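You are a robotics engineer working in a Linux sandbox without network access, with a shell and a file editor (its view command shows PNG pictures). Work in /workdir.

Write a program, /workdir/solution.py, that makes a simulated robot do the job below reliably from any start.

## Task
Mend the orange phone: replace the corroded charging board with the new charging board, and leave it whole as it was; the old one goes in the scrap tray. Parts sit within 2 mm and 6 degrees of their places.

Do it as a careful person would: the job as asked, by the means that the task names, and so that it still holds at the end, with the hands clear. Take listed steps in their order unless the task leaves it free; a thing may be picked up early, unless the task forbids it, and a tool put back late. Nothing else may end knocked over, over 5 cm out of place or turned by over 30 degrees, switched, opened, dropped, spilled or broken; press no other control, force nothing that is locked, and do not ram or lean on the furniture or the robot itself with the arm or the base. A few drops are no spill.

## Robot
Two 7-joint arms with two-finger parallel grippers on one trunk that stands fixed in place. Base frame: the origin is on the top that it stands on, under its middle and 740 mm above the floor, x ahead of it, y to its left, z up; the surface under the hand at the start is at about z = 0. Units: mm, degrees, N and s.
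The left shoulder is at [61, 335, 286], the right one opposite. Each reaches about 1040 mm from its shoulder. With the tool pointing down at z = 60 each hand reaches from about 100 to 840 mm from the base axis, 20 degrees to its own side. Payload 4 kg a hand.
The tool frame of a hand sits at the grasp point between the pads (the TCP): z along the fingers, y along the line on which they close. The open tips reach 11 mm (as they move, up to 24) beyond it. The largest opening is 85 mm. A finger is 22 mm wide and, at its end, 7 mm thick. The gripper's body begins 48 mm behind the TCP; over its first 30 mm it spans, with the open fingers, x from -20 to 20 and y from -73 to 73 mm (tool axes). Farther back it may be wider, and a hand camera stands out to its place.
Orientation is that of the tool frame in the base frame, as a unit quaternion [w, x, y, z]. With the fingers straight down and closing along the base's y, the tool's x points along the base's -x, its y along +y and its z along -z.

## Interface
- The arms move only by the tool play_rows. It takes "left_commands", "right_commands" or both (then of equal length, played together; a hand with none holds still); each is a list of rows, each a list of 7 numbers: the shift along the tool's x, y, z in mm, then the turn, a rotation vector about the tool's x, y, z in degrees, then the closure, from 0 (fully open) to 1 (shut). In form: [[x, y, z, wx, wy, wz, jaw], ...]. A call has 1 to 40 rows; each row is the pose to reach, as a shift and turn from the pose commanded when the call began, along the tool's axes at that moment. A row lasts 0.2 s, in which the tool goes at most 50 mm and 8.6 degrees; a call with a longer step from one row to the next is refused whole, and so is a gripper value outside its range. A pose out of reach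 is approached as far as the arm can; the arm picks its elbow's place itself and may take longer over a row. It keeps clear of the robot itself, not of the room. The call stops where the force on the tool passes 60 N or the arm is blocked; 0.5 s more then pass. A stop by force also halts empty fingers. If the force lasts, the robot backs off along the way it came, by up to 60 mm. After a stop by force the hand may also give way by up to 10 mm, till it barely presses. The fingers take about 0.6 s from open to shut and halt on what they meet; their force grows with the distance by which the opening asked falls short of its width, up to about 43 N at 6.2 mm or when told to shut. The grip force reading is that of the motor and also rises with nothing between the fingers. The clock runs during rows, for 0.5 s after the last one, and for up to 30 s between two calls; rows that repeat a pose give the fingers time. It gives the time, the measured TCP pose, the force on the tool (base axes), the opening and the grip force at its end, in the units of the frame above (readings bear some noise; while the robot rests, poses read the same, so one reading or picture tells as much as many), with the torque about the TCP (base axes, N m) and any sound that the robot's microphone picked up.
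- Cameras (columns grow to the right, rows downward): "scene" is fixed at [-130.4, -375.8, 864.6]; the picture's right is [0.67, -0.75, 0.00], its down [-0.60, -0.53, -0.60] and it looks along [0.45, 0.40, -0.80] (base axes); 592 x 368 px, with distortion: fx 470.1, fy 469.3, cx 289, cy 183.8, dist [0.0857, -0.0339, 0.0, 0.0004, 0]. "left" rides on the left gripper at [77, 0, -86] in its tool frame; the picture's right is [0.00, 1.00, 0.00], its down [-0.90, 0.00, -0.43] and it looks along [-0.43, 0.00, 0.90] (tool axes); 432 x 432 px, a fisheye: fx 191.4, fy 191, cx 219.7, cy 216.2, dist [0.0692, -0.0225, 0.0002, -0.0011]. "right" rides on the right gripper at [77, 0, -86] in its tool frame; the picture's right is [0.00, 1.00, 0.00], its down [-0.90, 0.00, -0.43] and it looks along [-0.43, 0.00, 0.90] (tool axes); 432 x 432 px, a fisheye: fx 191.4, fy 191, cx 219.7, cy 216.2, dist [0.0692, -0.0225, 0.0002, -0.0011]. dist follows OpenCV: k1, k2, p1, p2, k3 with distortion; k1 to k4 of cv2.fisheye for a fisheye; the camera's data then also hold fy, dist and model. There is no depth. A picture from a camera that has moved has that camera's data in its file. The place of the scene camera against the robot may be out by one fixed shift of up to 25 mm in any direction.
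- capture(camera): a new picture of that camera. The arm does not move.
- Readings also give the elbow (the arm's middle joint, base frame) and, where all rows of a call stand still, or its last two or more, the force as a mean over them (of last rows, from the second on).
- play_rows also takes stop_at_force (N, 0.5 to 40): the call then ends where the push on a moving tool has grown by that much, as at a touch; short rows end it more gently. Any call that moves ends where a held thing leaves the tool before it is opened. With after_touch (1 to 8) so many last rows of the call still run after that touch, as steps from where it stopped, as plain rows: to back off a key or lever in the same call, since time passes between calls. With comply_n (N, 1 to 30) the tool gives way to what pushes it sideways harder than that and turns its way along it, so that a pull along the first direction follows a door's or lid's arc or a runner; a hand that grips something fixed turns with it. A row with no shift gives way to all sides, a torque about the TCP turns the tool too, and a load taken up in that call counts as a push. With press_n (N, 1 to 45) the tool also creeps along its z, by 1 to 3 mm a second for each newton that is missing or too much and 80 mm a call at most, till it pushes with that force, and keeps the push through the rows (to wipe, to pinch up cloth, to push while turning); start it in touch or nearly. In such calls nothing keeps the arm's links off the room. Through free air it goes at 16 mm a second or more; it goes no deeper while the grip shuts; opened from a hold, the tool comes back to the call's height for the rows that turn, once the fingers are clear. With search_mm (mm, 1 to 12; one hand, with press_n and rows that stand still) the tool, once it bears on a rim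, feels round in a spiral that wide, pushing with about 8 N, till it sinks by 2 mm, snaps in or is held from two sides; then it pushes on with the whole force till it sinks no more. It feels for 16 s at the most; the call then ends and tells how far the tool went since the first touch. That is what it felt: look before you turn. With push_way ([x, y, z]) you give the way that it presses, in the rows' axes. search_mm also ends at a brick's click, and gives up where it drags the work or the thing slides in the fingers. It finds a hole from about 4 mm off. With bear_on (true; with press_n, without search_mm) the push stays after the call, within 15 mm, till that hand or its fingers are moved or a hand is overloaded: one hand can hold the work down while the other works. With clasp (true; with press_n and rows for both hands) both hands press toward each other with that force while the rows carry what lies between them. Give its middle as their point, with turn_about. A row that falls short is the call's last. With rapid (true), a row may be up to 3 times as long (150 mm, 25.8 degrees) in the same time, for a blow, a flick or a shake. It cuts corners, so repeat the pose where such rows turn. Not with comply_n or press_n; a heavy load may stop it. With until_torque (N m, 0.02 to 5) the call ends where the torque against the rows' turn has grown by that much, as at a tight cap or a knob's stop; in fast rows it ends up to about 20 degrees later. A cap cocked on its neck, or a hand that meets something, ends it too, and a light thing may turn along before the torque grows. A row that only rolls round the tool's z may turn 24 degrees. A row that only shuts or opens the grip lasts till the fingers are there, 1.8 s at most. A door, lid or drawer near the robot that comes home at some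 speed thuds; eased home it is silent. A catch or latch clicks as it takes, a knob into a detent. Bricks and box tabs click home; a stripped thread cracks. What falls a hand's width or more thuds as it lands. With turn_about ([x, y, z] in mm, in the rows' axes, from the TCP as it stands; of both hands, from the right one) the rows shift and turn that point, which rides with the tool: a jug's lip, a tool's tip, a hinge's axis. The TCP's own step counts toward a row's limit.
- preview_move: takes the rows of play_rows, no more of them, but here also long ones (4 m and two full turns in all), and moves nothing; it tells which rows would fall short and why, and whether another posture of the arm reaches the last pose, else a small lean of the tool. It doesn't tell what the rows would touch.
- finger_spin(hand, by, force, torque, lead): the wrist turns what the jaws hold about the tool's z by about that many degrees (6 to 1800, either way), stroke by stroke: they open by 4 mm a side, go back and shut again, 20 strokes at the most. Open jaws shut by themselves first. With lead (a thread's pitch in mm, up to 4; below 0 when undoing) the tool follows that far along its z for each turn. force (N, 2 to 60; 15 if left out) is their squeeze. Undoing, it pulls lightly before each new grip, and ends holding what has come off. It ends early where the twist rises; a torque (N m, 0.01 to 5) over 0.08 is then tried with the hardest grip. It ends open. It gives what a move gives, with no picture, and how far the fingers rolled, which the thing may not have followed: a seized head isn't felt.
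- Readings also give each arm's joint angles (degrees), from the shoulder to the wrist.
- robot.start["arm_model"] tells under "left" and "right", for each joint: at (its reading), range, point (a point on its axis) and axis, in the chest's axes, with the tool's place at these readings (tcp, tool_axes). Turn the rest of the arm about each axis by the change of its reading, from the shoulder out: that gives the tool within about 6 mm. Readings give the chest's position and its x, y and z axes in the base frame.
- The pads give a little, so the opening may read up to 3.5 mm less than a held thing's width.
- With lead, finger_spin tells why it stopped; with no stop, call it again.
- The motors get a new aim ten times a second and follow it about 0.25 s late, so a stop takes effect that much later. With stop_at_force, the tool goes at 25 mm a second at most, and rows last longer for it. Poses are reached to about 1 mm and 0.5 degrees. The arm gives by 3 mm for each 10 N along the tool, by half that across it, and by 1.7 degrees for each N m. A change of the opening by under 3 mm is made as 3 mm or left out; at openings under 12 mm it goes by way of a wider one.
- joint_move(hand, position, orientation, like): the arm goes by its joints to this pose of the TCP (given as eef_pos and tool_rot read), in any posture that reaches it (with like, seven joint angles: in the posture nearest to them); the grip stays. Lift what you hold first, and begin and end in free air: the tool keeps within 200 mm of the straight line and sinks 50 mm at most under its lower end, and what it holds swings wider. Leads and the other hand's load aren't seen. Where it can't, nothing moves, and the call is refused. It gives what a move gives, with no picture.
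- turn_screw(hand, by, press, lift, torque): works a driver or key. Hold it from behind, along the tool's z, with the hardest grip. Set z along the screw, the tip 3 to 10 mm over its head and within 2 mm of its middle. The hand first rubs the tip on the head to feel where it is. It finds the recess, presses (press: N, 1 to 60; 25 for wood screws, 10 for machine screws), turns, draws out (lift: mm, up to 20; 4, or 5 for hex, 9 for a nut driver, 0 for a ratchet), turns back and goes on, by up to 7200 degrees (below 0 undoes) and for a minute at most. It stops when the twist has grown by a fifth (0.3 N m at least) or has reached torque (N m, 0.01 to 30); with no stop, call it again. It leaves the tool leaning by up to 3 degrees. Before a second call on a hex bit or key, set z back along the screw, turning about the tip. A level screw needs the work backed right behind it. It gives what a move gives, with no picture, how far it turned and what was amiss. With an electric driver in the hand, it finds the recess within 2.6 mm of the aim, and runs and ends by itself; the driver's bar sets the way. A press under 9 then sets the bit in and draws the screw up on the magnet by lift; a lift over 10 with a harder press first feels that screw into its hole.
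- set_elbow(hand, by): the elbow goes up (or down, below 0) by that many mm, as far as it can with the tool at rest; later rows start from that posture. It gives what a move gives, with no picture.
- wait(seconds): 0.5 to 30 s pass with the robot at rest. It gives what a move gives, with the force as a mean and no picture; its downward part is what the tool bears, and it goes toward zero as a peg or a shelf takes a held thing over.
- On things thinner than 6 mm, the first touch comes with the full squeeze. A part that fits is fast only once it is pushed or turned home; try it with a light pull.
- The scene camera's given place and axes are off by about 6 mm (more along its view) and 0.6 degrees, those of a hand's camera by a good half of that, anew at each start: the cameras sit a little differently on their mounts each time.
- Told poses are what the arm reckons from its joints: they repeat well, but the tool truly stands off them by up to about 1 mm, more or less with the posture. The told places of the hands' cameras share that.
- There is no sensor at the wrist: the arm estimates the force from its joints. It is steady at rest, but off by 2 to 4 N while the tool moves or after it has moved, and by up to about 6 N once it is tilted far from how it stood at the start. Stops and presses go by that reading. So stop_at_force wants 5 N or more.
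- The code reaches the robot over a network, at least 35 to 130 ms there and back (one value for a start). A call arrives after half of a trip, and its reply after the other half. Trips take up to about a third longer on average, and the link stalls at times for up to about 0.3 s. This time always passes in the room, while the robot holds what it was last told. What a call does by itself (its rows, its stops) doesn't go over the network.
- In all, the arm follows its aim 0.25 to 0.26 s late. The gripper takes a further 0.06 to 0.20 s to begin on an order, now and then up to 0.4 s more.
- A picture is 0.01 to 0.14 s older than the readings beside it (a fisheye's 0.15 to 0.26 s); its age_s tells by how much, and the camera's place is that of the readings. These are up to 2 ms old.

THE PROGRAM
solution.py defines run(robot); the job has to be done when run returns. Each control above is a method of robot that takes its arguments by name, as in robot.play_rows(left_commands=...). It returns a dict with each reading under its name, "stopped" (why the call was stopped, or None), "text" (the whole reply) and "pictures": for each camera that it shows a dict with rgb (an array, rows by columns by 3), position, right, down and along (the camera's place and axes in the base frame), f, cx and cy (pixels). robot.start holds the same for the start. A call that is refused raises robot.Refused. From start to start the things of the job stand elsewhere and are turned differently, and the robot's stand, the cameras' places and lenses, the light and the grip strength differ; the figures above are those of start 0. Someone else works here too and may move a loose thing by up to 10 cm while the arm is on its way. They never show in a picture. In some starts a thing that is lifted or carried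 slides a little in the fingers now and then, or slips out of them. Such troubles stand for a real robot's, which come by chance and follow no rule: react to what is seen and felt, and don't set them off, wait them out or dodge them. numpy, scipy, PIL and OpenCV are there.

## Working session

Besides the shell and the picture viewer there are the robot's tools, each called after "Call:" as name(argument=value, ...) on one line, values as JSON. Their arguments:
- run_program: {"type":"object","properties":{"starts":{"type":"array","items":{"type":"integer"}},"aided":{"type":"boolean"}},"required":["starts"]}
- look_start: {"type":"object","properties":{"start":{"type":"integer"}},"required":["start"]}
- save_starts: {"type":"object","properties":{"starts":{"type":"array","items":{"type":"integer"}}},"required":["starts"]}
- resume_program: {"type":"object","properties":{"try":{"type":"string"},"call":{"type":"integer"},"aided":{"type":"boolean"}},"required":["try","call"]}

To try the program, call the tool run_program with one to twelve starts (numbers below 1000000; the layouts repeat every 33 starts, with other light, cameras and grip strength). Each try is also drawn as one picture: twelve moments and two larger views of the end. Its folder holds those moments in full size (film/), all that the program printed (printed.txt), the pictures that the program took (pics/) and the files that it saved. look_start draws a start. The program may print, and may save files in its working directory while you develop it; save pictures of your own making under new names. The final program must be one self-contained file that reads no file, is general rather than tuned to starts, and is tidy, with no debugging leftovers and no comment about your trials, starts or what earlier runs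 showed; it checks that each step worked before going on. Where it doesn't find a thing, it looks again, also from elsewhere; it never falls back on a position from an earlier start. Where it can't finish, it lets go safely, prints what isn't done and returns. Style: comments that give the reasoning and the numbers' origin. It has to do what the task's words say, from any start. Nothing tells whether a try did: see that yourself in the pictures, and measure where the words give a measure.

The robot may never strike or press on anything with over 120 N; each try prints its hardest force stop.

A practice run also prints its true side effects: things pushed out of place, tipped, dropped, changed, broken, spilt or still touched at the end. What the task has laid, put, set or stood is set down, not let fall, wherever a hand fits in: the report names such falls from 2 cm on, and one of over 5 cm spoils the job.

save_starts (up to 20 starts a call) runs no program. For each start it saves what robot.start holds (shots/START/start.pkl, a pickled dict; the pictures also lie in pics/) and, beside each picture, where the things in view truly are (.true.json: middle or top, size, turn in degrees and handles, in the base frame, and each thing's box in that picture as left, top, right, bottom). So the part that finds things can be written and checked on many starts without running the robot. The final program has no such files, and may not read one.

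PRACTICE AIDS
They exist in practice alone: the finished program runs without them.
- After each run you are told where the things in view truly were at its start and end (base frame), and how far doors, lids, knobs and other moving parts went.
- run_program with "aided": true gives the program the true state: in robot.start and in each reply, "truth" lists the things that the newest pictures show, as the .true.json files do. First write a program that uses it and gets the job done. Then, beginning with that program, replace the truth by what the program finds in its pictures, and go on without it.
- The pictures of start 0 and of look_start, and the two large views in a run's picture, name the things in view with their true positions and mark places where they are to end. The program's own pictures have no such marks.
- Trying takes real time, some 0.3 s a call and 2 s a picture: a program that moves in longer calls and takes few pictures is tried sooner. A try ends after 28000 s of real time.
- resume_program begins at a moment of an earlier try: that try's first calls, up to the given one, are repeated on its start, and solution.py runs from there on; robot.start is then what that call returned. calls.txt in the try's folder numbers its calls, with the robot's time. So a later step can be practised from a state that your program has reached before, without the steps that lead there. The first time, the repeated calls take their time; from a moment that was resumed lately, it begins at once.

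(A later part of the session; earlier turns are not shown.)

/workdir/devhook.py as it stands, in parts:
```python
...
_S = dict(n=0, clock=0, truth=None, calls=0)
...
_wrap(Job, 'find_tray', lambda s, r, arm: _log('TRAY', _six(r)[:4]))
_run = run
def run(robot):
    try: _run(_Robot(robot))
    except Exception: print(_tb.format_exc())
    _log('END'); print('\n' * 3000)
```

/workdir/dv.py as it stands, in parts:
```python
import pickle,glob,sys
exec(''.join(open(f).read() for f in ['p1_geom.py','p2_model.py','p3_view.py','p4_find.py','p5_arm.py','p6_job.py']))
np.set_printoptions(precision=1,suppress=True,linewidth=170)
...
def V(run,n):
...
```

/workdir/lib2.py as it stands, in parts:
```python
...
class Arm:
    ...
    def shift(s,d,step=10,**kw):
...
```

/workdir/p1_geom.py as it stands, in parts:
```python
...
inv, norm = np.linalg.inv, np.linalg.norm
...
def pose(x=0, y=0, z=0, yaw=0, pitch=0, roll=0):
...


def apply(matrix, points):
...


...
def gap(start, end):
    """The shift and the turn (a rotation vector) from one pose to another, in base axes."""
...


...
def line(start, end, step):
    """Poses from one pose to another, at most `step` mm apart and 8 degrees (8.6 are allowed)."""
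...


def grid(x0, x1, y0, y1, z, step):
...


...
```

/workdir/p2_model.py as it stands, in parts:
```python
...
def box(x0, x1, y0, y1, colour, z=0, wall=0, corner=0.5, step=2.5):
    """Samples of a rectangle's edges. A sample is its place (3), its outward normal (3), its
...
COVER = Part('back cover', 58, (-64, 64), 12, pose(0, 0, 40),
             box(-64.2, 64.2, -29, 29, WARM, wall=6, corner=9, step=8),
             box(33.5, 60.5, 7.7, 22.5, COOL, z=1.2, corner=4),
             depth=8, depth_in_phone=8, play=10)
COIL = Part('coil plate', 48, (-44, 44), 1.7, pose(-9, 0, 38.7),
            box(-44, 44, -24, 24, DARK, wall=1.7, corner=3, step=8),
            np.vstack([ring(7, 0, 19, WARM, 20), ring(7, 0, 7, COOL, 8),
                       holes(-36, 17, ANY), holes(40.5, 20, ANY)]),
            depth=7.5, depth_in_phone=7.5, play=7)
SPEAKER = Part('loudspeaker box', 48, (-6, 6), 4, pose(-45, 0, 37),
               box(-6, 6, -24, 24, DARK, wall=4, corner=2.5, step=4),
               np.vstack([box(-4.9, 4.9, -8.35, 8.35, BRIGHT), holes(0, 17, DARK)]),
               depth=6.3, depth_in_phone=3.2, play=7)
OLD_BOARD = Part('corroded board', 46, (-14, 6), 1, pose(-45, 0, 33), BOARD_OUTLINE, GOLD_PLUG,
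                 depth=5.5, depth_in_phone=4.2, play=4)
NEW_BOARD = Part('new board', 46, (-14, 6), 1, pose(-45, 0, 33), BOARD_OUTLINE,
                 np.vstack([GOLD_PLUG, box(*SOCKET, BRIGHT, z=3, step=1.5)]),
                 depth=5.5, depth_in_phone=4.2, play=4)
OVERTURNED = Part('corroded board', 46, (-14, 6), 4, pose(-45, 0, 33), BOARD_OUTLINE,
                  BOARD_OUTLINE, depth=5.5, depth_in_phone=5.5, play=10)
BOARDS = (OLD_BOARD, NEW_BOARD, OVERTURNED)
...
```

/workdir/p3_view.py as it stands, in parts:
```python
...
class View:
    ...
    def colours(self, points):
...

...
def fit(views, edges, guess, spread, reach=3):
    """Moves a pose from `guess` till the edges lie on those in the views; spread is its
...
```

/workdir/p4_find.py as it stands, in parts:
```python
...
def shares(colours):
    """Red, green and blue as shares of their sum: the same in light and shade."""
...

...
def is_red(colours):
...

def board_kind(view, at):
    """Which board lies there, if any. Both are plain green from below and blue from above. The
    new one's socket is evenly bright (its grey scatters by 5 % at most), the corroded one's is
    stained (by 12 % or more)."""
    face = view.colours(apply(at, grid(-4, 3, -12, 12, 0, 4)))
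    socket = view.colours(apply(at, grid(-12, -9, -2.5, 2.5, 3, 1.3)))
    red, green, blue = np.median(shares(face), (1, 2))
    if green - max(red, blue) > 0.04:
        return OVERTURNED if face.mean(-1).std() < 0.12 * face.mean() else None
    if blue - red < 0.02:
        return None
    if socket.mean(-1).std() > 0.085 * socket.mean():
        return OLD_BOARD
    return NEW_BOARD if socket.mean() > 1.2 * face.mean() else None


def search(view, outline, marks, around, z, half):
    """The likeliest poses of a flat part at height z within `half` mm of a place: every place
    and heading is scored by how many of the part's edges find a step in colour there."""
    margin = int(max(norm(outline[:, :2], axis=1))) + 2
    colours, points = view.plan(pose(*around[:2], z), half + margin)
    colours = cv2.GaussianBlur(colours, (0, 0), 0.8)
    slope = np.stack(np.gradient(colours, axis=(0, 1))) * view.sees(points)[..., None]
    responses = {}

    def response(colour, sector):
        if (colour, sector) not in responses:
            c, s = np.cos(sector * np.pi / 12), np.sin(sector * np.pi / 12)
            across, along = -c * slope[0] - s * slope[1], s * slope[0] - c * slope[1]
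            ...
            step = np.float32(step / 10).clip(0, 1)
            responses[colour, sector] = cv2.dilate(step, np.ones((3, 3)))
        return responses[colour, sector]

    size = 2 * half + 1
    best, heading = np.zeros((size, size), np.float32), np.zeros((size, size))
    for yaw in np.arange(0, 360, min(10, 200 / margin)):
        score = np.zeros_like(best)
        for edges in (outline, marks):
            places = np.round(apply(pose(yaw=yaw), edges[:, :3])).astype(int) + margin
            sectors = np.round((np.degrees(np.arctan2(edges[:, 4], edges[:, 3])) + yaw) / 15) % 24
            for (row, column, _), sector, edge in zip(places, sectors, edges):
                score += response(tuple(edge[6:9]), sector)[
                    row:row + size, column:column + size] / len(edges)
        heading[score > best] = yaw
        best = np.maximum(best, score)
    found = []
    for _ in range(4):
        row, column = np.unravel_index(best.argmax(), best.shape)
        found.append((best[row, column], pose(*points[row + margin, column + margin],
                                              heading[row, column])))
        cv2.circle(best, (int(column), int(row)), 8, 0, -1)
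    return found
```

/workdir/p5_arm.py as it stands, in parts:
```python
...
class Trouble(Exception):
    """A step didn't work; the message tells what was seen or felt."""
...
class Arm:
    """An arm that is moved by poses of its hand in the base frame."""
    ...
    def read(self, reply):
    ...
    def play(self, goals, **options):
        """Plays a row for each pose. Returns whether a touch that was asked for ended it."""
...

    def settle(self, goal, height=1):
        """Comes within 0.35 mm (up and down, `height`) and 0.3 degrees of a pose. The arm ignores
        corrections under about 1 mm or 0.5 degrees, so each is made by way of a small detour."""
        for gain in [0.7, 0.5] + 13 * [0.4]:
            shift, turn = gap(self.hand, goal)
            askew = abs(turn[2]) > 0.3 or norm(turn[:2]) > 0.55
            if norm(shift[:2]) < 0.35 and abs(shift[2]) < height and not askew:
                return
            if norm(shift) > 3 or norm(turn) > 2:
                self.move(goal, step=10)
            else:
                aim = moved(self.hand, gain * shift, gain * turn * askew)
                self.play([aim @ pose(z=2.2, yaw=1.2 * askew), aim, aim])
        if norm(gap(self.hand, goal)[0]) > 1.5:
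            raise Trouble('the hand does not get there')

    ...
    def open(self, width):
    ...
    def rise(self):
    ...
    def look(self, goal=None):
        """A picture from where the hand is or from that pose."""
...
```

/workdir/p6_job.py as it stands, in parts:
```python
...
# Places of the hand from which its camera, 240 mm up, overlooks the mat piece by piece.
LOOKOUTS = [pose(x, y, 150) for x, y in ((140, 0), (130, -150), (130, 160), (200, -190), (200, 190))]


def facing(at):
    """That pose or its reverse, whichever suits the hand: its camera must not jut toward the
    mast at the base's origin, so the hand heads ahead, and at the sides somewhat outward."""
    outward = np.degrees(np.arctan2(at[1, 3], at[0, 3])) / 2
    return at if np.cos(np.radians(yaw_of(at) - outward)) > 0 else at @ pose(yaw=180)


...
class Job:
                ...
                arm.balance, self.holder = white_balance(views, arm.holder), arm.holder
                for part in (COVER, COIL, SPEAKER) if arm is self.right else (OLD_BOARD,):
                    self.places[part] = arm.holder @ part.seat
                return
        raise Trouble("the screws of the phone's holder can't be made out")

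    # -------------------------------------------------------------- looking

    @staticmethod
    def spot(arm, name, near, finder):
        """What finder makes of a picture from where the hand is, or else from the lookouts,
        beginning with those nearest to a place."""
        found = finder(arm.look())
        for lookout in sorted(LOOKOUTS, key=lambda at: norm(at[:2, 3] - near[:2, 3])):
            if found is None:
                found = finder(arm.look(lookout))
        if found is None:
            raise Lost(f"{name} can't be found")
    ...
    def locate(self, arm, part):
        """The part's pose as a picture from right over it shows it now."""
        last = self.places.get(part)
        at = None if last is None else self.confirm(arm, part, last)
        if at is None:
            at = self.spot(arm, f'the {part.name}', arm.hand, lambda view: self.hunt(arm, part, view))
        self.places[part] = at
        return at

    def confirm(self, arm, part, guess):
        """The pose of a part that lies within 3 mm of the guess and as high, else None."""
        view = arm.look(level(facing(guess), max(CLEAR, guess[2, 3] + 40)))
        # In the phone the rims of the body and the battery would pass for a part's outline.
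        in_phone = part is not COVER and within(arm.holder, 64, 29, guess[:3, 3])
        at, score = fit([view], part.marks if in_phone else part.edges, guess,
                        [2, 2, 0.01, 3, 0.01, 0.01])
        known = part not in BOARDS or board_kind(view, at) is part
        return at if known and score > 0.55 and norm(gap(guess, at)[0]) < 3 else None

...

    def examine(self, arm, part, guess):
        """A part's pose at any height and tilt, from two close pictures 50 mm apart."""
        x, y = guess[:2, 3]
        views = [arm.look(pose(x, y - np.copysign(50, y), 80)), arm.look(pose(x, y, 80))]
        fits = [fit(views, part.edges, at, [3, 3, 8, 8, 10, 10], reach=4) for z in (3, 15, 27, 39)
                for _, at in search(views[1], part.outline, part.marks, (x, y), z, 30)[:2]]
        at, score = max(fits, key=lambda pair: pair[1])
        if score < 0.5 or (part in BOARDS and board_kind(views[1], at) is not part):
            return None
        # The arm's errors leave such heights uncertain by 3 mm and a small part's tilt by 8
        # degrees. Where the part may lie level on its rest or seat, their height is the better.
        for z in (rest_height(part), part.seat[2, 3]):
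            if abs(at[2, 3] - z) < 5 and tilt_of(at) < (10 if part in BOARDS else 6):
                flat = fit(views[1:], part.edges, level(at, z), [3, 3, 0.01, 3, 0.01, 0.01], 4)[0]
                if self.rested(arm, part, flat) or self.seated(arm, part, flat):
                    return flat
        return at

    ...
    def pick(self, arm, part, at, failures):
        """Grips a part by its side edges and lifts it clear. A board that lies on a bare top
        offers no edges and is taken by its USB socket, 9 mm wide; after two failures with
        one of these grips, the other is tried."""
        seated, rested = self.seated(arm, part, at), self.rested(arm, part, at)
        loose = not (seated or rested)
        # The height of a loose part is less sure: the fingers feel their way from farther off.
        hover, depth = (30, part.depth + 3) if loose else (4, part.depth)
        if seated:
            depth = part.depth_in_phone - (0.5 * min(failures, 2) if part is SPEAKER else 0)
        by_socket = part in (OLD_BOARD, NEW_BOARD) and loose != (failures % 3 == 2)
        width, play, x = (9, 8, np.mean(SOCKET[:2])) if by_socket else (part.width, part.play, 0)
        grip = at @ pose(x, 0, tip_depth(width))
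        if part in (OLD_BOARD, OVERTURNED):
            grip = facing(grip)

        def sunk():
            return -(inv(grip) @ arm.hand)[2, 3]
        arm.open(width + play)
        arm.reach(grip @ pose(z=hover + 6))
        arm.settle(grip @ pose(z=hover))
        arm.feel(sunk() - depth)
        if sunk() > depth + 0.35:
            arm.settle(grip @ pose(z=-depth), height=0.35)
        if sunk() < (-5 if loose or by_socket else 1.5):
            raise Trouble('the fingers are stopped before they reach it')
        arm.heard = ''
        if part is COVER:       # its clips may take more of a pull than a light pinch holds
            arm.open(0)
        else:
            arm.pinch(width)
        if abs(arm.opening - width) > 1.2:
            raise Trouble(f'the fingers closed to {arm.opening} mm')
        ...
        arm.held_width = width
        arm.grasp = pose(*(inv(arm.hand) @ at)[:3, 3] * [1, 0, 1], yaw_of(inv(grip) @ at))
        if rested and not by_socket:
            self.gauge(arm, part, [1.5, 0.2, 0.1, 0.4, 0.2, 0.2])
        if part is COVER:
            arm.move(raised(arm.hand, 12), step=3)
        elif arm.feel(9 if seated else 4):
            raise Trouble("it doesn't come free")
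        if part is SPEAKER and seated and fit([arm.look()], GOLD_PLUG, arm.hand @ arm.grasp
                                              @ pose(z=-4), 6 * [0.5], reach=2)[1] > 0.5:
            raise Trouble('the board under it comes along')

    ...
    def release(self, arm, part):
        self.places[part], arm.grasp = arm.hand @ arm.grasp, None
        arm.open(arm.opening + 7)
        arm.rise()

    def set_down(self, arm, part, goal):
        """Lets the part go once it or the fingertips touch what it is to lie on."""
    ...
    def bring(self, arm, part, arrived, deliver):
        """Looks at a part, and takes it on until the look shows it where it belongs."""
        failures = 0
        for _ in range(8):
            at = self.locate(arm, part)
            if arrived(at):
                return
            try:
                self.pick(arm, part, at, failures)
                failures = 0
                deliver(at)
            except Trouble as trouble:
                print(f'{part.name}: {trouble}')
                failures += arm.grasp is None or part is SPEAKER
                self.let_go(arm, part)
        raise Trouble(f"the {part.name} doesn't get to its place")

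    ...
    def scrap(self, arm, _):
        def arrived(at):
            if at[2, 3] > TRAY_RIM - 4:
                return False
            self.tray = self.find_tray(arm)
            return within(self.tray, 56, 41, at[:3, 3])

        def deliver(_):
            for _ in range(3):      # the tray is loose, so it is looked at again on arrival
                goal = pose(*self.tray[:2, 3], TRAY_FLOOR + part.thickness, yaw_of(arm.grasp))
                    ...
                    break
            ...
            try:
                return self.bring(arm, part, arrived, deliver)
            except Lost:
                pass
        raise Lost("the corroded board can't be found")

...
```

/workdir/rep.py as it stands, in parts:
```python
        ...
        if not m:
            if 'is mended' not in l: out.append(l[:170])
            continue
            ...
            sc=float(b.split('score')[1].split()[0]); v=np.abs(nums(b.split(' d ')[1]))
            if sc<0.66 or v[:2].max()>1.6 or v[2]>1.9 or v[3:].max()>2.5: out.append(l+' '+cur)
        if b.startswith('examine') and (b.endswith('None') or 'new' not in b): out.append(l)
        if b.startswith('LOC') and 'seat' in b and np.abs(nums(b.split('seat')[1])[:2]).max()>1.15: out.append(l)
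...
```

```bash
cd /workdir && cat > ed.py <<'E'
def sub(s,a,b):
    assert s.count(a)==1,(s.count(a),a); return s.replace(a,b)
def cut(s,a,b,new):
    i=s.index(a); j=s.index(b,i) if b else len(s); return s[:i]+new+s[j:]
class F:
    def __init__(s,f): s.f=f
    def __enter__(s): s.s=open(s.f).read(); return s
    def sub(s,a,b): s.s=sub(s.s,a,b)
    def cut(s,a,b,new): s.s=cut(s.s,a,b,new)
    def __exit__(s,t,*a):
        if t is None: open(s.f,'w').write(s.s)
E
python - <<'E'
from ed import *
with F('p4_find.py') as f:
    f.cut('def board_kind','def search','''def looks_like(view, part, at, close):
    """Tells boards from other rectangles, and in a close picture from each other. They are plain
    green from below and blue from above. The new one's socket is evenly bright (its grey
    scatters by 4 % at most), the corroded one's is stained (by 10 % or more)."""
    if part not in BOARDS:
        return True
    face = view.colours(apply(at, grid(-4, 3, -16, 16, 0, 4)))
    red, green, blue = shares(face)
    if part is OVERTURNED:
        return np.percentile(green - np.maximum(red, blue), 15) > 0.03
    if np.percentile(blue - red, 15) < 0.015:
        return False
    socket = view.colours(apply(at, grid(-12, -9, -2.5, 2.5, 3, 1.3))).mean(-1)
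    if socket.std() > 0.07 * socket.mean():
        return part is OLD_BOARD or not close
    return (part is NEW_BOARD and socket.mean() > 1.15 * face.mean()) or not close


''')
    f.sub("def search(view, outline, marks, around, z, half):","def search(view, part, around, z, half, count, apart):")
    f.sub('''every place
    and heading is scored by how many of the part's edges find a step in colour there."""
    margin = int(max(norm(outline[:, :2], axis=1))) + 2''','''every place
    and heading is scored by how many of the part's edges find a step in colour there. Gives
    `count` poses, best first and `apart` mm from each other."""
    margin = int(max(norm(part.outline[:, :2], axis=1))) + 2''')
    f.sub("for edges in (outline, marks):","for edges, weight in ((part.outline, 2), (part.marks, 1)):")
    f.sub("column:column + size] / len(edges)","column:column + size] * weight / len(edges)")
    f.cut("    for _ in range(4):",None,'''    for _ in range(count):
        row, column = np.unravel_index(best.argmax(), best.shape)
        found.append(pose(*points[row + margin, column + margin], heading[row, column]))
        cv2.circle(best, (int(column), int(row)), apart, 0, -1)
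    return found
''')
with F('p6_job.py') as f:
    f.cut("LOOKOUTS =","def facing","""LOOKOUTS = [pose(x, y, 150) for x, y in
            ((130, 0), (130, -150), (130, 160), (70, -170), (70, 170), (200, -190), (200, 190))]


""")
    f.cut("        known = part not in","    def examine",'''        return at if score > 0.55 and norm(gap(guess, at)[0]) < 3 else None

    def hunt(self, arm, part, view):
        """Searches a picture for a part and takes a close look at what resembles it most."""
        rough = [fit([view], part.edges, at, [3, 3, 8, 8, 5, 5]) for z in (8, 34)
                 for at in search(view, part, view.hand[:2, 3], z, 150, count=10, apart=20)
                 if looks_like(view, part, at, close=False)]
        scrapped = self.places.get(OLD_BOARD) if part is NEW_BOARD else None
        tried = [] if scrapped is None else [scrapped]
        for at, score in sorted(rough, key=lambda pair: -pair[1])[:6]:
            if score > 0.5 and all(norm(at[:2, 3] - other[:2, 3]) > 30 for other in tried):
                tried.append(at)
                at = self.examine(arm, part, at)
                if at is not None:
                    return at
        return None

''')
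    f.sub("for _, at in search(views[1], part.outline, part.marks, (x, y), z, 30)[:2]]","for at in search(views[1], part, (x, y), z, 30, count=3, apart=5)]")
    f.sub('''        at, score = max(fits, key=lambda pair: pair[1])
        if score < 0.5 or (part in BOARDS and board_kind(views[1], at) is not part):
            return None''','''        fits = [(score, at) for at, score in fits
                if score > 0.5 and looks_like(views[1], part, at, close=True)]
        if not fits:
            return None
        at = max(fits, key=lambda pair: pair[0])[1]''')
    f.sub("            depth = part.depth_in_phone - (0.5 * min(failures, 2) if part is SPEAKER else 0)\n","            depth = part.depth_in_phone\n")
    f.cut("        if part is SPEAKER and seated and fit","    @staticmethod\n    def gauge",'''        # The board can cling to the loudspeaker box. It then hides the holder's red jaw.
        if part is SPEAKER and seated:
            strip = apply(arm.hand @ arm.grasp, grid(-13, -11, -13, 13, -4, 1))
            if is_red(arm.look().colours(strip)).mean() < 0.3:
                raise Trouble('the board under it comes along')

''')
    f.sub("failures += arm.grasp is None or part is SPEAKER","failures += arm.grasp is None")
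    f.sub("        if sunk() > depth + 0.35:\n            arm.settle(grip @ pose(z=-depth), height=0.35)\n","")
with F('p5_arm.py') as f:
    f.sub("def settle(self, goal, height=1):","def settle(self, goal):"); f.sub("abs(shift[2]) < height and","abs(shift[2]) < 1 and"); f.sub(" (up and down, `height`)"," sideways")
with F('p2_model.py') as f:
    f.sub("depth=6.3, depth_in_phone=3.2","depth=6.3, depth_in_phone=6.3")
E
python - <<'E'
from dv import *
import time
for s in (12,16,17,19,11,15,18,20,13,14,21,2):
    f=sorted(glob.glob(f'runs/023_start{s}/*_pick.pkl'))[0]; v=V(0,f); print(round(is_red(v.colours(apply(v.hand@v.d['grasp'],grid(-13,-11,-13,13,-4,1)))).mean(),2),end=' ')
print()
for f in sorted(glob.glob('runs/023_*/*_spot.pkl')):
    v=V(0,f)
    if v.hand[2,3]<140 or v.hand[1,3]>-100 or v.hand[2,3]>160: continue
    t=[t for t in v.d['truth'] if t['name'].startswith('new') and 'centre' in t]
    if not t: continue
    g=pose(*t[0]['centre'][:2],14,t[0]['yaw']+90)@pose(4); t0=time.time(); part=NEW_BOARD
    rough = [fit([v], part.edges, at, [3, 3, 8, 8, 5, 5]) for z in (8, 34) for at in search(v, part, v.hand[:2, 3], z, 150, count=10, apart=20) if looks_like(v, part, at, close=False)]
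    print(f[9:20].ljust(11),v.hand[:2,3].round(),g[:2,3].round(),[(round(float(sc),2),int(norm(at[:2,3]-g[:2,3]))) for at,sc in sorted(rough,key=lambda p:-p[1])[:5]],round(time.time()-t0,1))
E
```

```text
0.0 0.0 0.0 0.0 1.0 1.0 1.0 1.0 1.0 1.0 1.0 1.0 
start11/019 [ 130. -151.] [ 139. -167.] [(0.98, 0), (0.93, 1), (0.89, 135), (0.88, 127)] 1.7
start11/022 [ 201. -191.] [ 139. -167.] [(0.8, 0), (0.74, 5)] 1.8
start11/026 [ 200. -190.] [ 139. -167.] [(0.92, 1), (0.88, 6), (0.75, 111), (0.45, 44)] 1.9
start12/021 [ 130. -151.] [  51. -139.] [(0.8, 1), (0.79, 5), (0.62, 165), (0.52, 196), (0.46, 170)] 2.0
start12/024 [ 200. -190.] [  51. -139.] [(0.46, 167), (0.45, 157), (0.41, 177)] 2.2
start12/028 [ 199. -189.] [  51. -139.] [(0.85, 13), (0.84, 198), (0.79, 199), (0.45, 177), (0.41, 176)] 2.0
start12/031 [ 130. -150.] [  51. -139.] [(0.84, 200), (0.79, 200), (0.75, 1), (0.75, 5), (0.55, 196)] 2.0
start13/019 [ 130. -150.] [  80. -176.] [(0.96, 156), (0.93, 1), (0.93, 2), (0.89, 151), (0.52, 160)] 1.9
start13/022 [ 200. -191.] [  80. -176.] [(0.43, 167)] 1.8
start13/026 [ 200. -190.] [  80. -176.] [(0.89, 4), (0.89, 7), (0.75, 160), (0.75, 160), (0.5, 165)] 2.0
start14/019 [ 130. -150.] [ 103. -201.] [(0.95, 0), (0.93, 1), (0.91, 176), (0.88, 167)] 1.8
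start14/022 [ 200. -190.] [ 103. -201.] [] 1.8
start14/026 [ 201. -191.] [ 103. -201.] [(0.93, 3), (0.93, 7), (0.82, 136), (0.64, 140)] 1.8
start15/019 [ 130. -151.] [  47. -181.] [(0.91, 1), (0.91, 5), (0.89, 175), (0.84, 170)] 1.9
start15/022 [ 200. -190.] [  47. -181.] [(0.79, 12), (0.57, 256)] 2.0
start15/026 [ 200. -191.] [  47. -181.] [(0.86, 11), (0.79, 195), (0.5, 245)] 2.3
start15/027 [ 131. -150.] [  47. -181.] [(0.8, 193)] 2.0
start16/021 [ 129. -150.] [ 128. -177.] [(0.93, 2), (0.91, 0), (0.89, 150), (0.82, 138)] 2.0
start16/024 [ 200. -191.] [ 128. -177.] [(0.5, 49)] 1.8
start16/028 [ 200. -191.] [ 128. -177.] [(0.93, 0), (0.93, 4), (0.91, 115), (0.89, 114)] 1.9
start18/019 [ 129. -150.] [ 127. -180.] [(0.95, 150), (0.95, 143), (0.88, 0), (0.88, 1)] 1.7
start18/022 [ 200. -191.] [ 127. -180.] [] 1.6
start18/026 [ 201. -189.] [ 127. -180.] [(0.89, 114), (0.88, 1), (0.84, 5), (0.8, 116)] 1.7
start19/019 [ 130. -150.] [  89. -190.] [(0.93, 0), (0.93, 4)] 1.6
start19/023 [ 130. -150.] [  89. -190.] [(0.89, 0), (0.89, 4), (0.46, 194)] 1.7
start19/024 [ 199. -190.] [  89. -190.] [(0.89, 1), (0.88, 6), (0.43, 147)] 1.7
start19/031 [ 130. -149.] [  89. -190.] [(0.89, 1), (0.86, 3)] 1.7
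start19/032 [ 200. -190.] [  89. -190.] [(0.89, 2), (0.84, 5), (0.38, 148)] 1.8
start19/036 [ 130. -150.] [  89. -190.] [(0.93, 0), (0.91, 4)] 1.8
start19/037 [ 200. -189.] [  89. -190.] [(0.86, 1), (0.8, 5), (0.43, 149)] 1.8
start2/022_ [ 130. -150.] [ 122. -176.] [(0.95, 0), (0.91, 138), (0.88, 2), (0.86, 146)] 1.9
start2/025_ [ 200. -190.] [ 122. -176.] [] 1.7
start2/029_ [ 200. -190.] [ 122. -176.] [(0.96, 0), (0.95, 5), (0.79, 123), (0.75, 124)] 1.7
start20/019 [ 130. -149.] [  54. -183.] [(0.91, 4), (0.89, 5), (0.84, 173), (0.84, 164)] 1.7
start20/022 [ 200. -191.] [  54. -183.] [(0.86, 10)] 1.7
start20/026 [ 200. -190.] [  54. -183.] [(0.82, 9), (0.8, 186), (0.79, 186)] 1.7
start21/019 [ 129. -151.] [  40. -112.] [(0.95, 0), (0.93, 3), (0.89, 126), (0.88, 125)] 1.7
start21/022 [ 200. -190.] [  40. -112.] [(0.61, 119), (0.59, 110), (0.5, 67)] 1.7
start21/026 [ 200. -190.] [  40. -112.] [(0.82, 223), (0.8, 223)] 1.7
start21/027 [ 130. -150.] [  40. -112.] [(0.89, 3), (0.89, 8), (0.88, 222), (0.86, 223)] 1.7
```

```bash
cd /workdir && python - <<'E'
from ed import *
with F('p6_job.py') as f:
    f.sub('''        scrapped = self.places.get(OLD_BOARD) if part is NEW_BOARD else None
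        tried = [] if scrapped is None else [scrapped]
        for at, score in sorted(rough, key=lambda pair: -pair[1])[:6]:
''','''        tried = [self.places[OLD_BOARD]] if part is NEW_BOARD else []
        for at, score in sorted(rough, key=lambda pair: -pair[1])[:6]:
''')
    f.sub('''        fits = [(score, at) for at, score in fits
                if score > 0.5 and looks_like(views[1], part, at, close=True)]
        if not fits:
            return None
        at = max(fits, key=lambda pair: pair[0])[1]''','''        least = max(0.5, max(score for _, score in fits) - 0.08)
        at = next((at for at, score in sorted(fits, key=lambda pair: -pair[1])
                   if score > least and looks_like(views[1], part, at, close=True)), None)
        if at is None:
            return None''')
    f.sub("        if at is None:\n            at = self.spot(","        if at is None:\n            arm.open(85)\n            at = self.spot(")
    f.sub('''                return self.bring(arm, part, arrived, deliver)
''','''                self.bring(arm, part, arrived, deliver)
                self.places[OLD_BOARD] = self.places[part]
                return
''')
    f.sub("        arm.rise()\n        arm.open(85)\n","        arm.rise()\n")
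with F('devhook.py') as f:
    f.sub("_run = run",'''INJECT = 0
_TN = {COVER: 'oran', COIL: 'coil', SPEAKER: 'loud', OLD_BOARD: 'corr', NEW_BOARD: 'new '}
_move = Arm.move; _done = set()
def _move2(self, *goals, step=40):
    fr = _sys._getframe(1)
    if INJECT and fr.f_code.co_name == 'carry' and len(goals) > 6:
        part = fr.f_locals['part']; key = (part, _sys._getframe(2).f_code.co_name == 'insert')
        rng = _S.setdefault('rng', np.random.default_rng(int(abs(_S['seed']) * 10) + SEED))
        if key not in _done and part in _TN:
            _done.add(key)
            if rng.random() < INJECT[_TN[part]]:
                rows = [row for a, b in zip((self.hand, *goals), goals) for row in line(a, b, step)]
                k = int(rng.uniform(0.1, 1) * len(rows)); self.play(rows[:k][:40]); j = self.jaw
                self.jaw = 1 - (self.opening + 5) / 85; self.play((rows[k:] + 2 * rows[-1:])[:2]); self.jaw = j; self.play([self.hand] * 3)
                T = [t for c in (self.side, 'scene') for t in self.robot.capture(camera=c).get('truth') or [] if t['name'][:4] == _TN[part] and 'centre' in t][:1]
                print('DROP', part.name, rows[k - 1][:3, 3].round(), [(t['centre'], t['yaw'] + 90, t['tilt'], t['foot_top_z']) for t in T])
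                raise Trouble('injected')
    _move(self, *goals, step=step)
Arm.move = _move2
_run = run''')
    f.sub("    try: _run(","    _S['seed'] = robot.start['left_eef_pos'][0] + robot.start['right_eef_pos'][1]\n    try: _run(")
    f.sub("_tb.format_exc()","_tb.format_exc()[-700:]")
with F('rep.py') as f:
    f.sub("if 'is mended' not in l: out.append(l[:170])","if 'is mended' not in l and 'injected' not in l: out.append(l.split('. Not done')[0][:150])")
    f.sub("if sc<0.66 or v[:2].max()>1.6 or v[2]>1.9 or v[3:].max()>2.5: out.append(l+' '+cur)","if sc<0.66 or v[:2].max()>1.6 or v[2]>1.9 or v[3:].max()>2.5: out.append(b+' '+cur)")
    f.sub("if b.startswith('examine') and (b.endswith('None') or 'new' not in b): out.append(l)","if b.startswith('examine') and (b.endswith('None') or 'new' not in b or any('DROP new' in o for o in out)): out.append(re.sub(r'\\[.*?\\]','',b,1))")
E
cat > mk.sh <<'E'
cd /workdir; cat p1_geom.py p2_model.py p3_view.py p4_find.py p5_arm.py p6_job.py devhook.py > solution.py; [ -n "$1" ] && echo "$1" >> solution.py; python -c "import solution"
E
sh mk.sh "SEED=0; INJECT={'oran':.4,'coil':.5,'loud':.6,'corr':.7,'new ':.8}"
```

```text
(no output)
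```

Call:
run_program(starts=[15,17,19,22,23,24,25,26,27,28,29,30], aided=true)

```text
start 15: the program ran to its end; ended at 673 s after 386 calls; force stops 0; side effects: none; picture: runs/025_start15/film.png
truly, at the start (base frame, mm): new charging board middle [43.0, -182.0, 15.0], turned -75.0 degrees; phone body middle [187.0, -40.0, 31.0], turned -90.0 degrees; orange back cover middle [187.0, -40.0, 34.0], turned -90.0 degrees; scrap tray top [237.0, -215.0, 4.0], turned -90.0 degrees; leaflet middle [474.0, -141.0, 133.0], turned -89.0 degrees
truly, at the end (base frame, mm): rugged phone battery middle [184.0, -40.0, 32.0], turned -90.0 degrees; new charging board middle [138.0, -40.0, 34.0], turned -90.0 degrees; loudspeaker box middle [178.0, 45.0, 6.0], turned -90.0 degrees; coil plate middle [178.0, 87.0, 11.0], turned -90.0 degrees; phone body middle [187.0, -40.0, 31.0], turned -90.0 degrees; orange back cover middle [55.0, 165.0, 6.0], turned 0.0 degrees; corroded charging board middle [233.0, -214.0, 6.0], turned -90.0 degrees; scrap tray top [237.0, -215.0, 4.0], turned -90.0 degrees; leaflet middle [474.0, -141.0, 133.0], turned -89.0 degrees; scrap tray middle [237.0, -215.0, 12.0], turned -90.0 degrees; parts board middle [177.0, 145.0, 7.0], turned -90.0 degrees

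start 17: the program ran to its end; ended at 465 s after 282 calls; force stops 1, the hardest at 60 N; side effects: none; picture: runs/025_start17/film.png
truly, at the start (base frame, mm): new charging board middle [74.0, -186.0, 15.0], turned -84.0 degrees; phone body middle [187.0, 10.0, 31.0], turned -90.0 degrees; orange back cover middle [187.0, 10.0, 34.0], turned -90.0 degrees; scrap tray top [231.0, -135.0, 4.0], turned -134.0 degrees; leaflet middle [478.0, -128.0, 133.0], turned -86.0 degrees; parts board middle [177.0, 195.0, 7.0], turned -90.0 degrees; scrap tray middle [231.0, -135.0, 12.0], turned -134.0 degrees
truly, at the end (base frame, mm): rugged phone battery middle [184.0, 10.0, 32.0], turned -90.0 degrees; new charging board middle [107.0, -96.0, 2.0], turned -50.0 degrees; loudspeaker box middle [190.0, 177.0, 17.0], turned -90.0 degrees; coil plate middle [176.0, 160.0, 14.0], turned -90.0 degrees; phone body middle [187.0, 10.0, 31.0], turned -90.0 degrees; orange back cover middle [55.0, 165.0, 6.0], turned 0.0 degrees; corroded charging board middle [223.0, -107.0, 6.0], turned -117.0 degrees; scrap tray top [231.0, -135.0, 4.0], turned -134.0 degrees; leaflet middle [478.0, -128.0, 133.0], turned -86.0 degrees; scrap tray middle [231.0, -135.0, 12.0], turned -134.0 degrees; parts board middle [177.0, 195.0, 7.0], turned -90.0 degrees

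start 19: the program ran to its end; ended at 677 s after 431 calls; force stops 0; side effects: none; picture: runs/025_start19/film.png
truly, at the start (base frame, mm): new charging board middle [85.0, -189.0, 15.0], turned -106.0 degrees; phone body middle [187.0, -40.0, 31.0], turned -90.0 degrees; orange back cover middle [187.0, -40.0, 34.0], turned -90.0 degrees; scrap tray top [240.0, -175.0, 4.0], turned 97.0 degrees; leaflet middle [464.0, -63.0, 133.0], turned -77.0 degrees
truly, at the end (base frame, mm): rugged phone battery middle [184.0, -40.0, 32.0], turned -90.0 degrees; new charging board middle [137.0, -40.0, 34.0], turned -90.0 degrees; loudspeaker box middle [189.0, 123.0, 17.0], turned 35.0 degrees; coil plate middle [181.0, 114.0, 14.0], turned -92.0 degrees; phone body middle [187.0, -40.0, 31.0], turned -90.0 degrees; orange back cover middle [53.0, 165.0, 6.0], turned 0.0 degrees; corroded charging board middle [244.0, -173.0, 6.0], turned 91.0 degrees; scrap tray top [240.0, -175.0, 4.0], turned 97.0 degrees; leaflet middle [464.0, -63.0, 133.0], turned -77.0 degrees; scrap tray middle [240.0, -175.0, 12.0], turned 97.0 degrees; parts board middle [177.0, 145.0, 7.0], turned -90.0 degrees

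start 22: the program ran to its end; ended at 366 s after 222 calls; force stops 0; side effects: none; picture: runs/025_start22/film.png
truly, at the start (base frame, mm): new charging board middle [45.0, -122.0, 15.0], turned -64.0 degrees; phone body middle [187.0, 10.0, 31.0], turned -90.0 degrees; orange back cover middle [187.0, 10.0, 34.0], turned -90.0 degrees; scrap tray top [213.0, -162.0, 4.0], turned -105.0 degrees; leaflet middle [478.0, -53.0, 133.0], turned -104.0 degrees; scrap tray middle [213.0, -162.0, 12.0], turned -105.0 degrees; parts board middle [177.0, 195.0, 7.0], turned -90.0 degrees
truly, at the end (base frame, mm): rugged phone battery middle [184.0, 10.0, 32.0], turned -90.0 degrees; new charging board middle [57.0, -30.0, 1.0], turned -86.0 degrees; loudspeaker box middle [182.0, 151.0, 17.0], turned -90.0 degrees; coil plate middle [177.0, 161.0, 14.0], turned -90.0 degrees; phone body middle [187.0, 10.0, 31.0], turned -90.0 degrees; orange back cover middle [55.0, 166.0, 6.0], turned 0.0 degrees; corroded charging board middle [210.0, -159.0, 6.0], turned -88.0 degrees; scrap tray top [213.0, -162.0, 4.0], turned -105.0 degrees; leaflet middle [478.0, -53.0, 133.0], turned -104.0 degrees; scrap tray middle [213.0, -162.0, 12.0], turned -105.0 degrees; parts board middle [177.0, 195.0, 7.0], turned -90.0 degrees

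start 23: the program ran to its end; ended at 596 s after 343 calls; force stops 0; side effects: none; picture: runs/025_start23/film.png
truly, at the start (base frame, mm): new charging board middle [48.0, -178.0, 15.0], turned -54.0 degrees; phone body middle [187.0, -40.0, 31.0], turned -90.0 degrees; orange back cover middle [187.0, -40.0, 34.0], turned -90.0 degrees; scrap tray top [241.0, -158.0, 4.0], turned -168.0 degrees; leaflet middle [468.0, -22.0, 133.0], turned -80.0 degrees
truly, at the end (base frame, mm): rugged phone battery middle [184.0, -40.0, 32.0], turned -90.0 degrees; new charging board middle [138.0, -40.0, 34.0], turned -91.0 degrees; loudspeaker box middle [165.0, 49.0, 5.0], turned -91.0 degrees; coil plate middle [176.0, 111.0, 14.0], turned -90.0 degrees; phone body middle [187.0, -40.0, 31.0], turned -90.0 degrees; orange back cover middle [53.0, 166.0, 6.0], turned 0.0 degrees; corroded charging board middle [236.0, -158.0, 6.0], turned -90.0 degrees; scrap tray top [241.0, -159.0, 4.0], turned -167.0 degrees; scrap tray middle [241.0, -159.0, 12.0], turned -167.0 degrees; leaflet middle [468.0, -22.0, 133.0], turned -80.0 degrees; parts board middle [177.0, 154.0, 7.0], turned -90.0 degrees

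start 24: the program ran to its end; ended at 320 s after 178 calls; force stops 0; side effects: none; picture: runs/025_start24/film.png
truly, at the start (base frame, mm): new charging board middle [80.0, -185.0, 15.0], turned -114.0 degrees; phone body middle [187.0, -40.0, 31.0], turned -90.0 degrees; orange back cover middle [187.0, -40.0, 34.0], turned -90.0 degrees; scrap tray top [237.0, -215.0, 4.0], turned -90.0 degrees; leaflet middle [493.0, -112.0, 133.0], turned -89.0 degrees; scrap tray middle [237.0, -215.0, 12.0], turned -90.0 degrees
truly, at the end (base frame, mm): rugged phone battery middle [184.0, -40.0, 32.0], turned -90.0 degrees; new charging board middle [80.0, -185.0, 15.0], turned -114.0 degrees; loudspeaker box middle [142.0, -40.0, 35.0], turned -90.0 degrees; coil plate middle [178.0, 64.0, 6.0], turned -90.0 degrees; phone body middle [187.0, -40.0, 31.0], turned -90.0 degrees; orange back cover middle [53.0, 166.0, 6.0], turned 0.0 degrees; corroded charging board middle [138.0, -40.0, 34.0], turned -90.0 degrees; scrap tray top [237.0, -215.0, 4.0], turned -90.0 degrees; leaflet middle [493.0, -112.0, 133.0], turned -89.0 degrees; scrap tray middle [237.0, -215.0, 12.0], turned -90.0 degrees; parts board middle [178.0, 149.0, 7.0], turned -90.0 degrees

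start 25: the program ran to its end; ended at 279 s after 164 calls; force stops 0; side effects: none; picture: runs/025_start25/film.png
truly, at the start (base frame, mm): new charging board middle [106.0, -175.0, 15.0], turned -103.0 degrees; phone body middle [187.0, -40.0, 31.0], turned -90.0 degrees; orange back cover middle [187.0, -40.0, 34.0], turned -90.0 degrees; scrap tray top [237.0, -215.0, 4.0], turned -90.0 degrees; leaflet middle [447.0, 42.0, 133.0], turned -84.0 degrees; scrap tray middle [237.0, -215.0, 12.0], turned -90.0 degrees; parts board middle [177.0, 145.0, 7.0], turned -90.0 degrees; parts board middle [106.0, -175.0, 7.0], turned -103.0 degrees
truly, at the end (base frame, mm): rugged phone battery middle [184.0, -40.0, 32.0], turned -90.0 degrees; new charging board middle [106.0, -175.0, 15.0], turned -103.0 degrees; loudspeaker box middle [142.0, -40.0, 35.0], turned -90.0 degrees; coil plate middle [182.0, 34.0, 7.0], turned -90.0 degrees; phone body middle [187.0, -40.0, 31.0], turned -90.0 degrees; orange back cover middle [54.0, 167.0, 6.0], turned 0.0 degrees; corroded charging board middle [138.0, -40.0, 34.0], turned -90.0 degrees; scrap tray top [237.0, -215.0, 4.0], turned -90.0 degrees; scrap tray middle [237.0, -215.0, 12.0], turned -90.0 degrees; leaflet middle [447.0, 42.0, 133.0], turned -84.0 degrees; parts board middle [177.0, 143.0, 7.0], turned -90.0 degrees

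start 26: the program ran to its end; ended at 106 s after 54 calls; force stops 0; side effects: none; picture: runs/025_start26/film.png
truly, at the start (base frame, mm): new charging board middle [104.0, -137.0, 15.0], turned -66.0 degrees; phone body middle [187.0, 10.0, 31.0], turned -90.0 degrees; orange back cover middle [187.0, 10.0, 34.0], turned -90.0 degrees; scrap tray top [237.0, -165.0, 4.0], turned -90.0 degrees; leaflet middle [456.0, 38.0, 133.0], turned -99.0 degrees; scrap tray middle [237.0, -165.0, 12.0], turned -90.0 degrees; parts board middle [177.0, 195.0, 7.0], turned -90.0 degrees
truly, at the end (base frame, mm): rugged phone battery middle [184.0, 10.0, 32.0], turned -90.0 degrees; new charging board middle [104.0, -137.0, 15.0], turned -66.0 degrees; loudspeaker box middle [139.0, 10.0, 37.0], turned -103.0 degrees; coil plate middle [200.0, 37.0, 34.0], turned -72.0 degrees; phone body middle [187.0, 10.0, 31.0], turned -90.0 degrees; orange back cover middle [133.0, 71.0, 12.0], turned -79.0 degrees; corroded charging board middle [138.0, 10.0, 34.0], turned -90.0 degrees; scrap tray top [237.0, -165.0, 4.0], turned -90.0 degrees; leaflet middle [456.0, 38.0, 133.0], turned -99.0 degrees; scrap tray middle [237.0, -165.0, 12.0], turned -90.0 degrees; parts board middle [177.0, 195.0, 7.0], turned -90.0 degrees

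start 27: the program ran to its end; ended at 689 s after 420 calls; force stops 0; side effects: none; picture: runs/025_start27/film.png
truly, at the start (base frame, mm): new charging board middle [51.0, -156.0, 15.0], turned -108.0 degrees; phone body middle [187.0, -40.0, 31.0], turned -90.0 degrees; orange back cover middle [187.0, -40.0, 34.0], turned -90.0 degrees; scrap tray top [237.0, -215.0, 4.0], turned -90.0 degrees; leaflet middle [474.0, -26.0, 133.0], turned -99.0 degrees; scrap tray middle [237.0, -215.0, 12.0], turned -90.0 degrees; parts board middle [177.0, 145.0, 7.0], turned -90.0 degrees
truly, at the end (base frame, mm): rugged phone battery middle [184.0, -40.0, 32.0], turned -90.0 degrees; new charging board middle [138.0, -40.0, 34.0], turned -90.0 degrees; loudspeaker box middle [383.0, 108.0, 2.0], turned -104.0 degrees; coil plate middle [178.0, 116.0, 14.0], turned -90.0 degrees; phone body middle [187.0, -40.0, 31.0], turned -90.0 degrees; orange back cover middle [54.0, 166.0, 6.0], turned 0.0 degrees; corroded charging board middle [233.0, -212.0, 6.0], turned -90.0 degrees; scrap tray top [237.0, -215.0, 4.0], turned -90.0 degrees; scrap tray middle [237.0, -215.0, 12.0], turned -90.0 degrees; leaflet middle [474.0, -26.0, 133.0], turned -99.0 degrees; parts board middle [177.0, 142.0, 7.0], turned -90.0 degrees

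start 28: the program ran to its end; ended at 286 s after 175 calls; force stops 0; side effects: none; picture: runs/025_start28/film.png
truly, at the start (base frame, mm): new charging board middle [81.0, -175.0, 15.0], turned -105.0 degrees; phone body middle [187.0, -40.0, 31.0], turned -90.0 degrees; orange back cover middle [187.0, -40.0, 34.0], turned -90.0 degrees; scrap tray top [237.0, -215.0, 4.0], turned -90.0 degrees; leaflet middle [416.0, -173.0, 133.0], turned -87.0 degrees; scrap tray middle [237.0, -215.0, 12.0], turned -90.0 degrees
truly, at the end (base frame, mm): rugged phone battery middle [184.0, -40.0, 32.0], turned -90.0 degrees; new charging board middle [81.0, -175.0, 15.0], turned -105.0 degrees; loudspeaker box middle [142.0, -40.0, 35.0], turned -90.0 degrees; coil plate middle [177.0, 29.0, 8.0], turned -98.0 degrees; phone body middle [187.0, -40.0, 31.0], turned -90.0 degrees; orange back cover middle [64.0, 146.0, 6.0], turned -8.0 degrees; corroded charging board middle [138.0, -40.0, 34.0], turned -90.0 degrees; scrap tray top [237.0, -215.0, 4.0], turned -90.0 degrees; leaflet middle [416.0, -173.0, 133.0], turned -87.0 degrees; scrap tray middle [237.0, -215.0, 12.0], turned -90.0 degrees; parts board middle [177.0, 148.0, 7.0], turned -90.0 degrees

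start 29: the program ran to its end; ended at 462 s after 268 calls; force stops 0; side effects: none; picture: runs/025_start29/film.png
truly, at the start (base frame, mm): new charging board middle [77.0, -175.0, 15.0], turned -57.0 degrees; phone body middle [187.0, -40.0, 31.0], turned -90.0 degrees; orange back cover middle [187.0, -40.0, 34.0], turned -90.0 degrees; scrap tray top [237.0, -215.0, 4.0], turned -90.0 degrees; leaflet middle [436.0, -65.0, 133.0], turned -97.0 degrees; scrap tray middle [237.0, -215.0, 12.0], turned -90.0 degrees
truly, at the end (base frame, mm): rugged phone battery middle [184.0, -40.0, 32.0], turned -90.0 degrees; new charging board middle [89.0, -157.0, 7.0], turned -59.0 degrees; loudspeaker box middle [207.0, 190.0, 15.0], turned -90.0 degrees; coil plate middle [177.0, 111.0, 14.0], turned -90.0 degrees; phone body middle [187.0, -40.0, 31.0], turned -90.0 degrees; orange back cover middle [51.0, 166.0, 6.0], turned 0.0 degrees; corroded charging board middle [208.0, -171.0, 18.0], turned -93.0 degrees; scrap tray top [237.0, -215.0, 4.0], turned -90.0 degrees; leaflet middle [436.0, -65.0, 133.0], turned -97.0 degrees; scrap tray middle [237.0, -215.0, 12.0], turned -90.0 degrees; parts board middle [177.0, 145.0, 7.0], turned -90.0 degrees

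start 30: the program ran to its end; ended at 390 s after 237 calls; force stops 0; side effects: none; picture: runs/025_start30/film.png
truly, at the start (base frame, mm): new charging board middle [84.0, -148.0, 15.0], turned -115.0 degrees; phone body middle [187.0, 10.0, 31.0], turned -90.0 degrees; orange back cover middle [187.0, 10.0, 34.0], turned -90.0 degrees; scrap tray top [206.0, -136.0, 4.0], turned -85.0 degrees; leaflet middle [431.0, -126.0, 133.0], turned -108.0 degrees; scrap tray middle [206.0, -136.0, 12.0], turned -85.0 degrees; parts board middle [177.0, 195.0, 7.0], turned -90.0 degrees
truly, at the end (base frame, mm): rugged phone battery middle [184.0, 10.0, 32.0], turned -90.0 degrees; new charging board middle [84.0, -148.0, 15.0], turned -115.0 degrees; loudspeaker box middle [207.0, 239.0, 15.0], turned -90.0 degrees; coil plate middle [177.0, 161.0, 14.0], turned -90.0 degrees; phone body middle [187.0, 10.0, 31.0], turned -90.0 degrees; orange back cover middle [55.0, 166.0, 6.0], turned -1.0 degrees; corroded charging board middle [159.0, -57.0, 10.0], turned -90.0 degrees; scrap tray top [206.0, -139.0, 4.0], turned -84.0 degrees; leaflet middle [431.0, -126.0, 133.0], turned -108.0 degrees; parts board middle [177.0, 195.0, 7.0], turned -90.0 degrees; scrap tray middle [206.0, -139.0, 12.0], turned -84.0 degrees
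```

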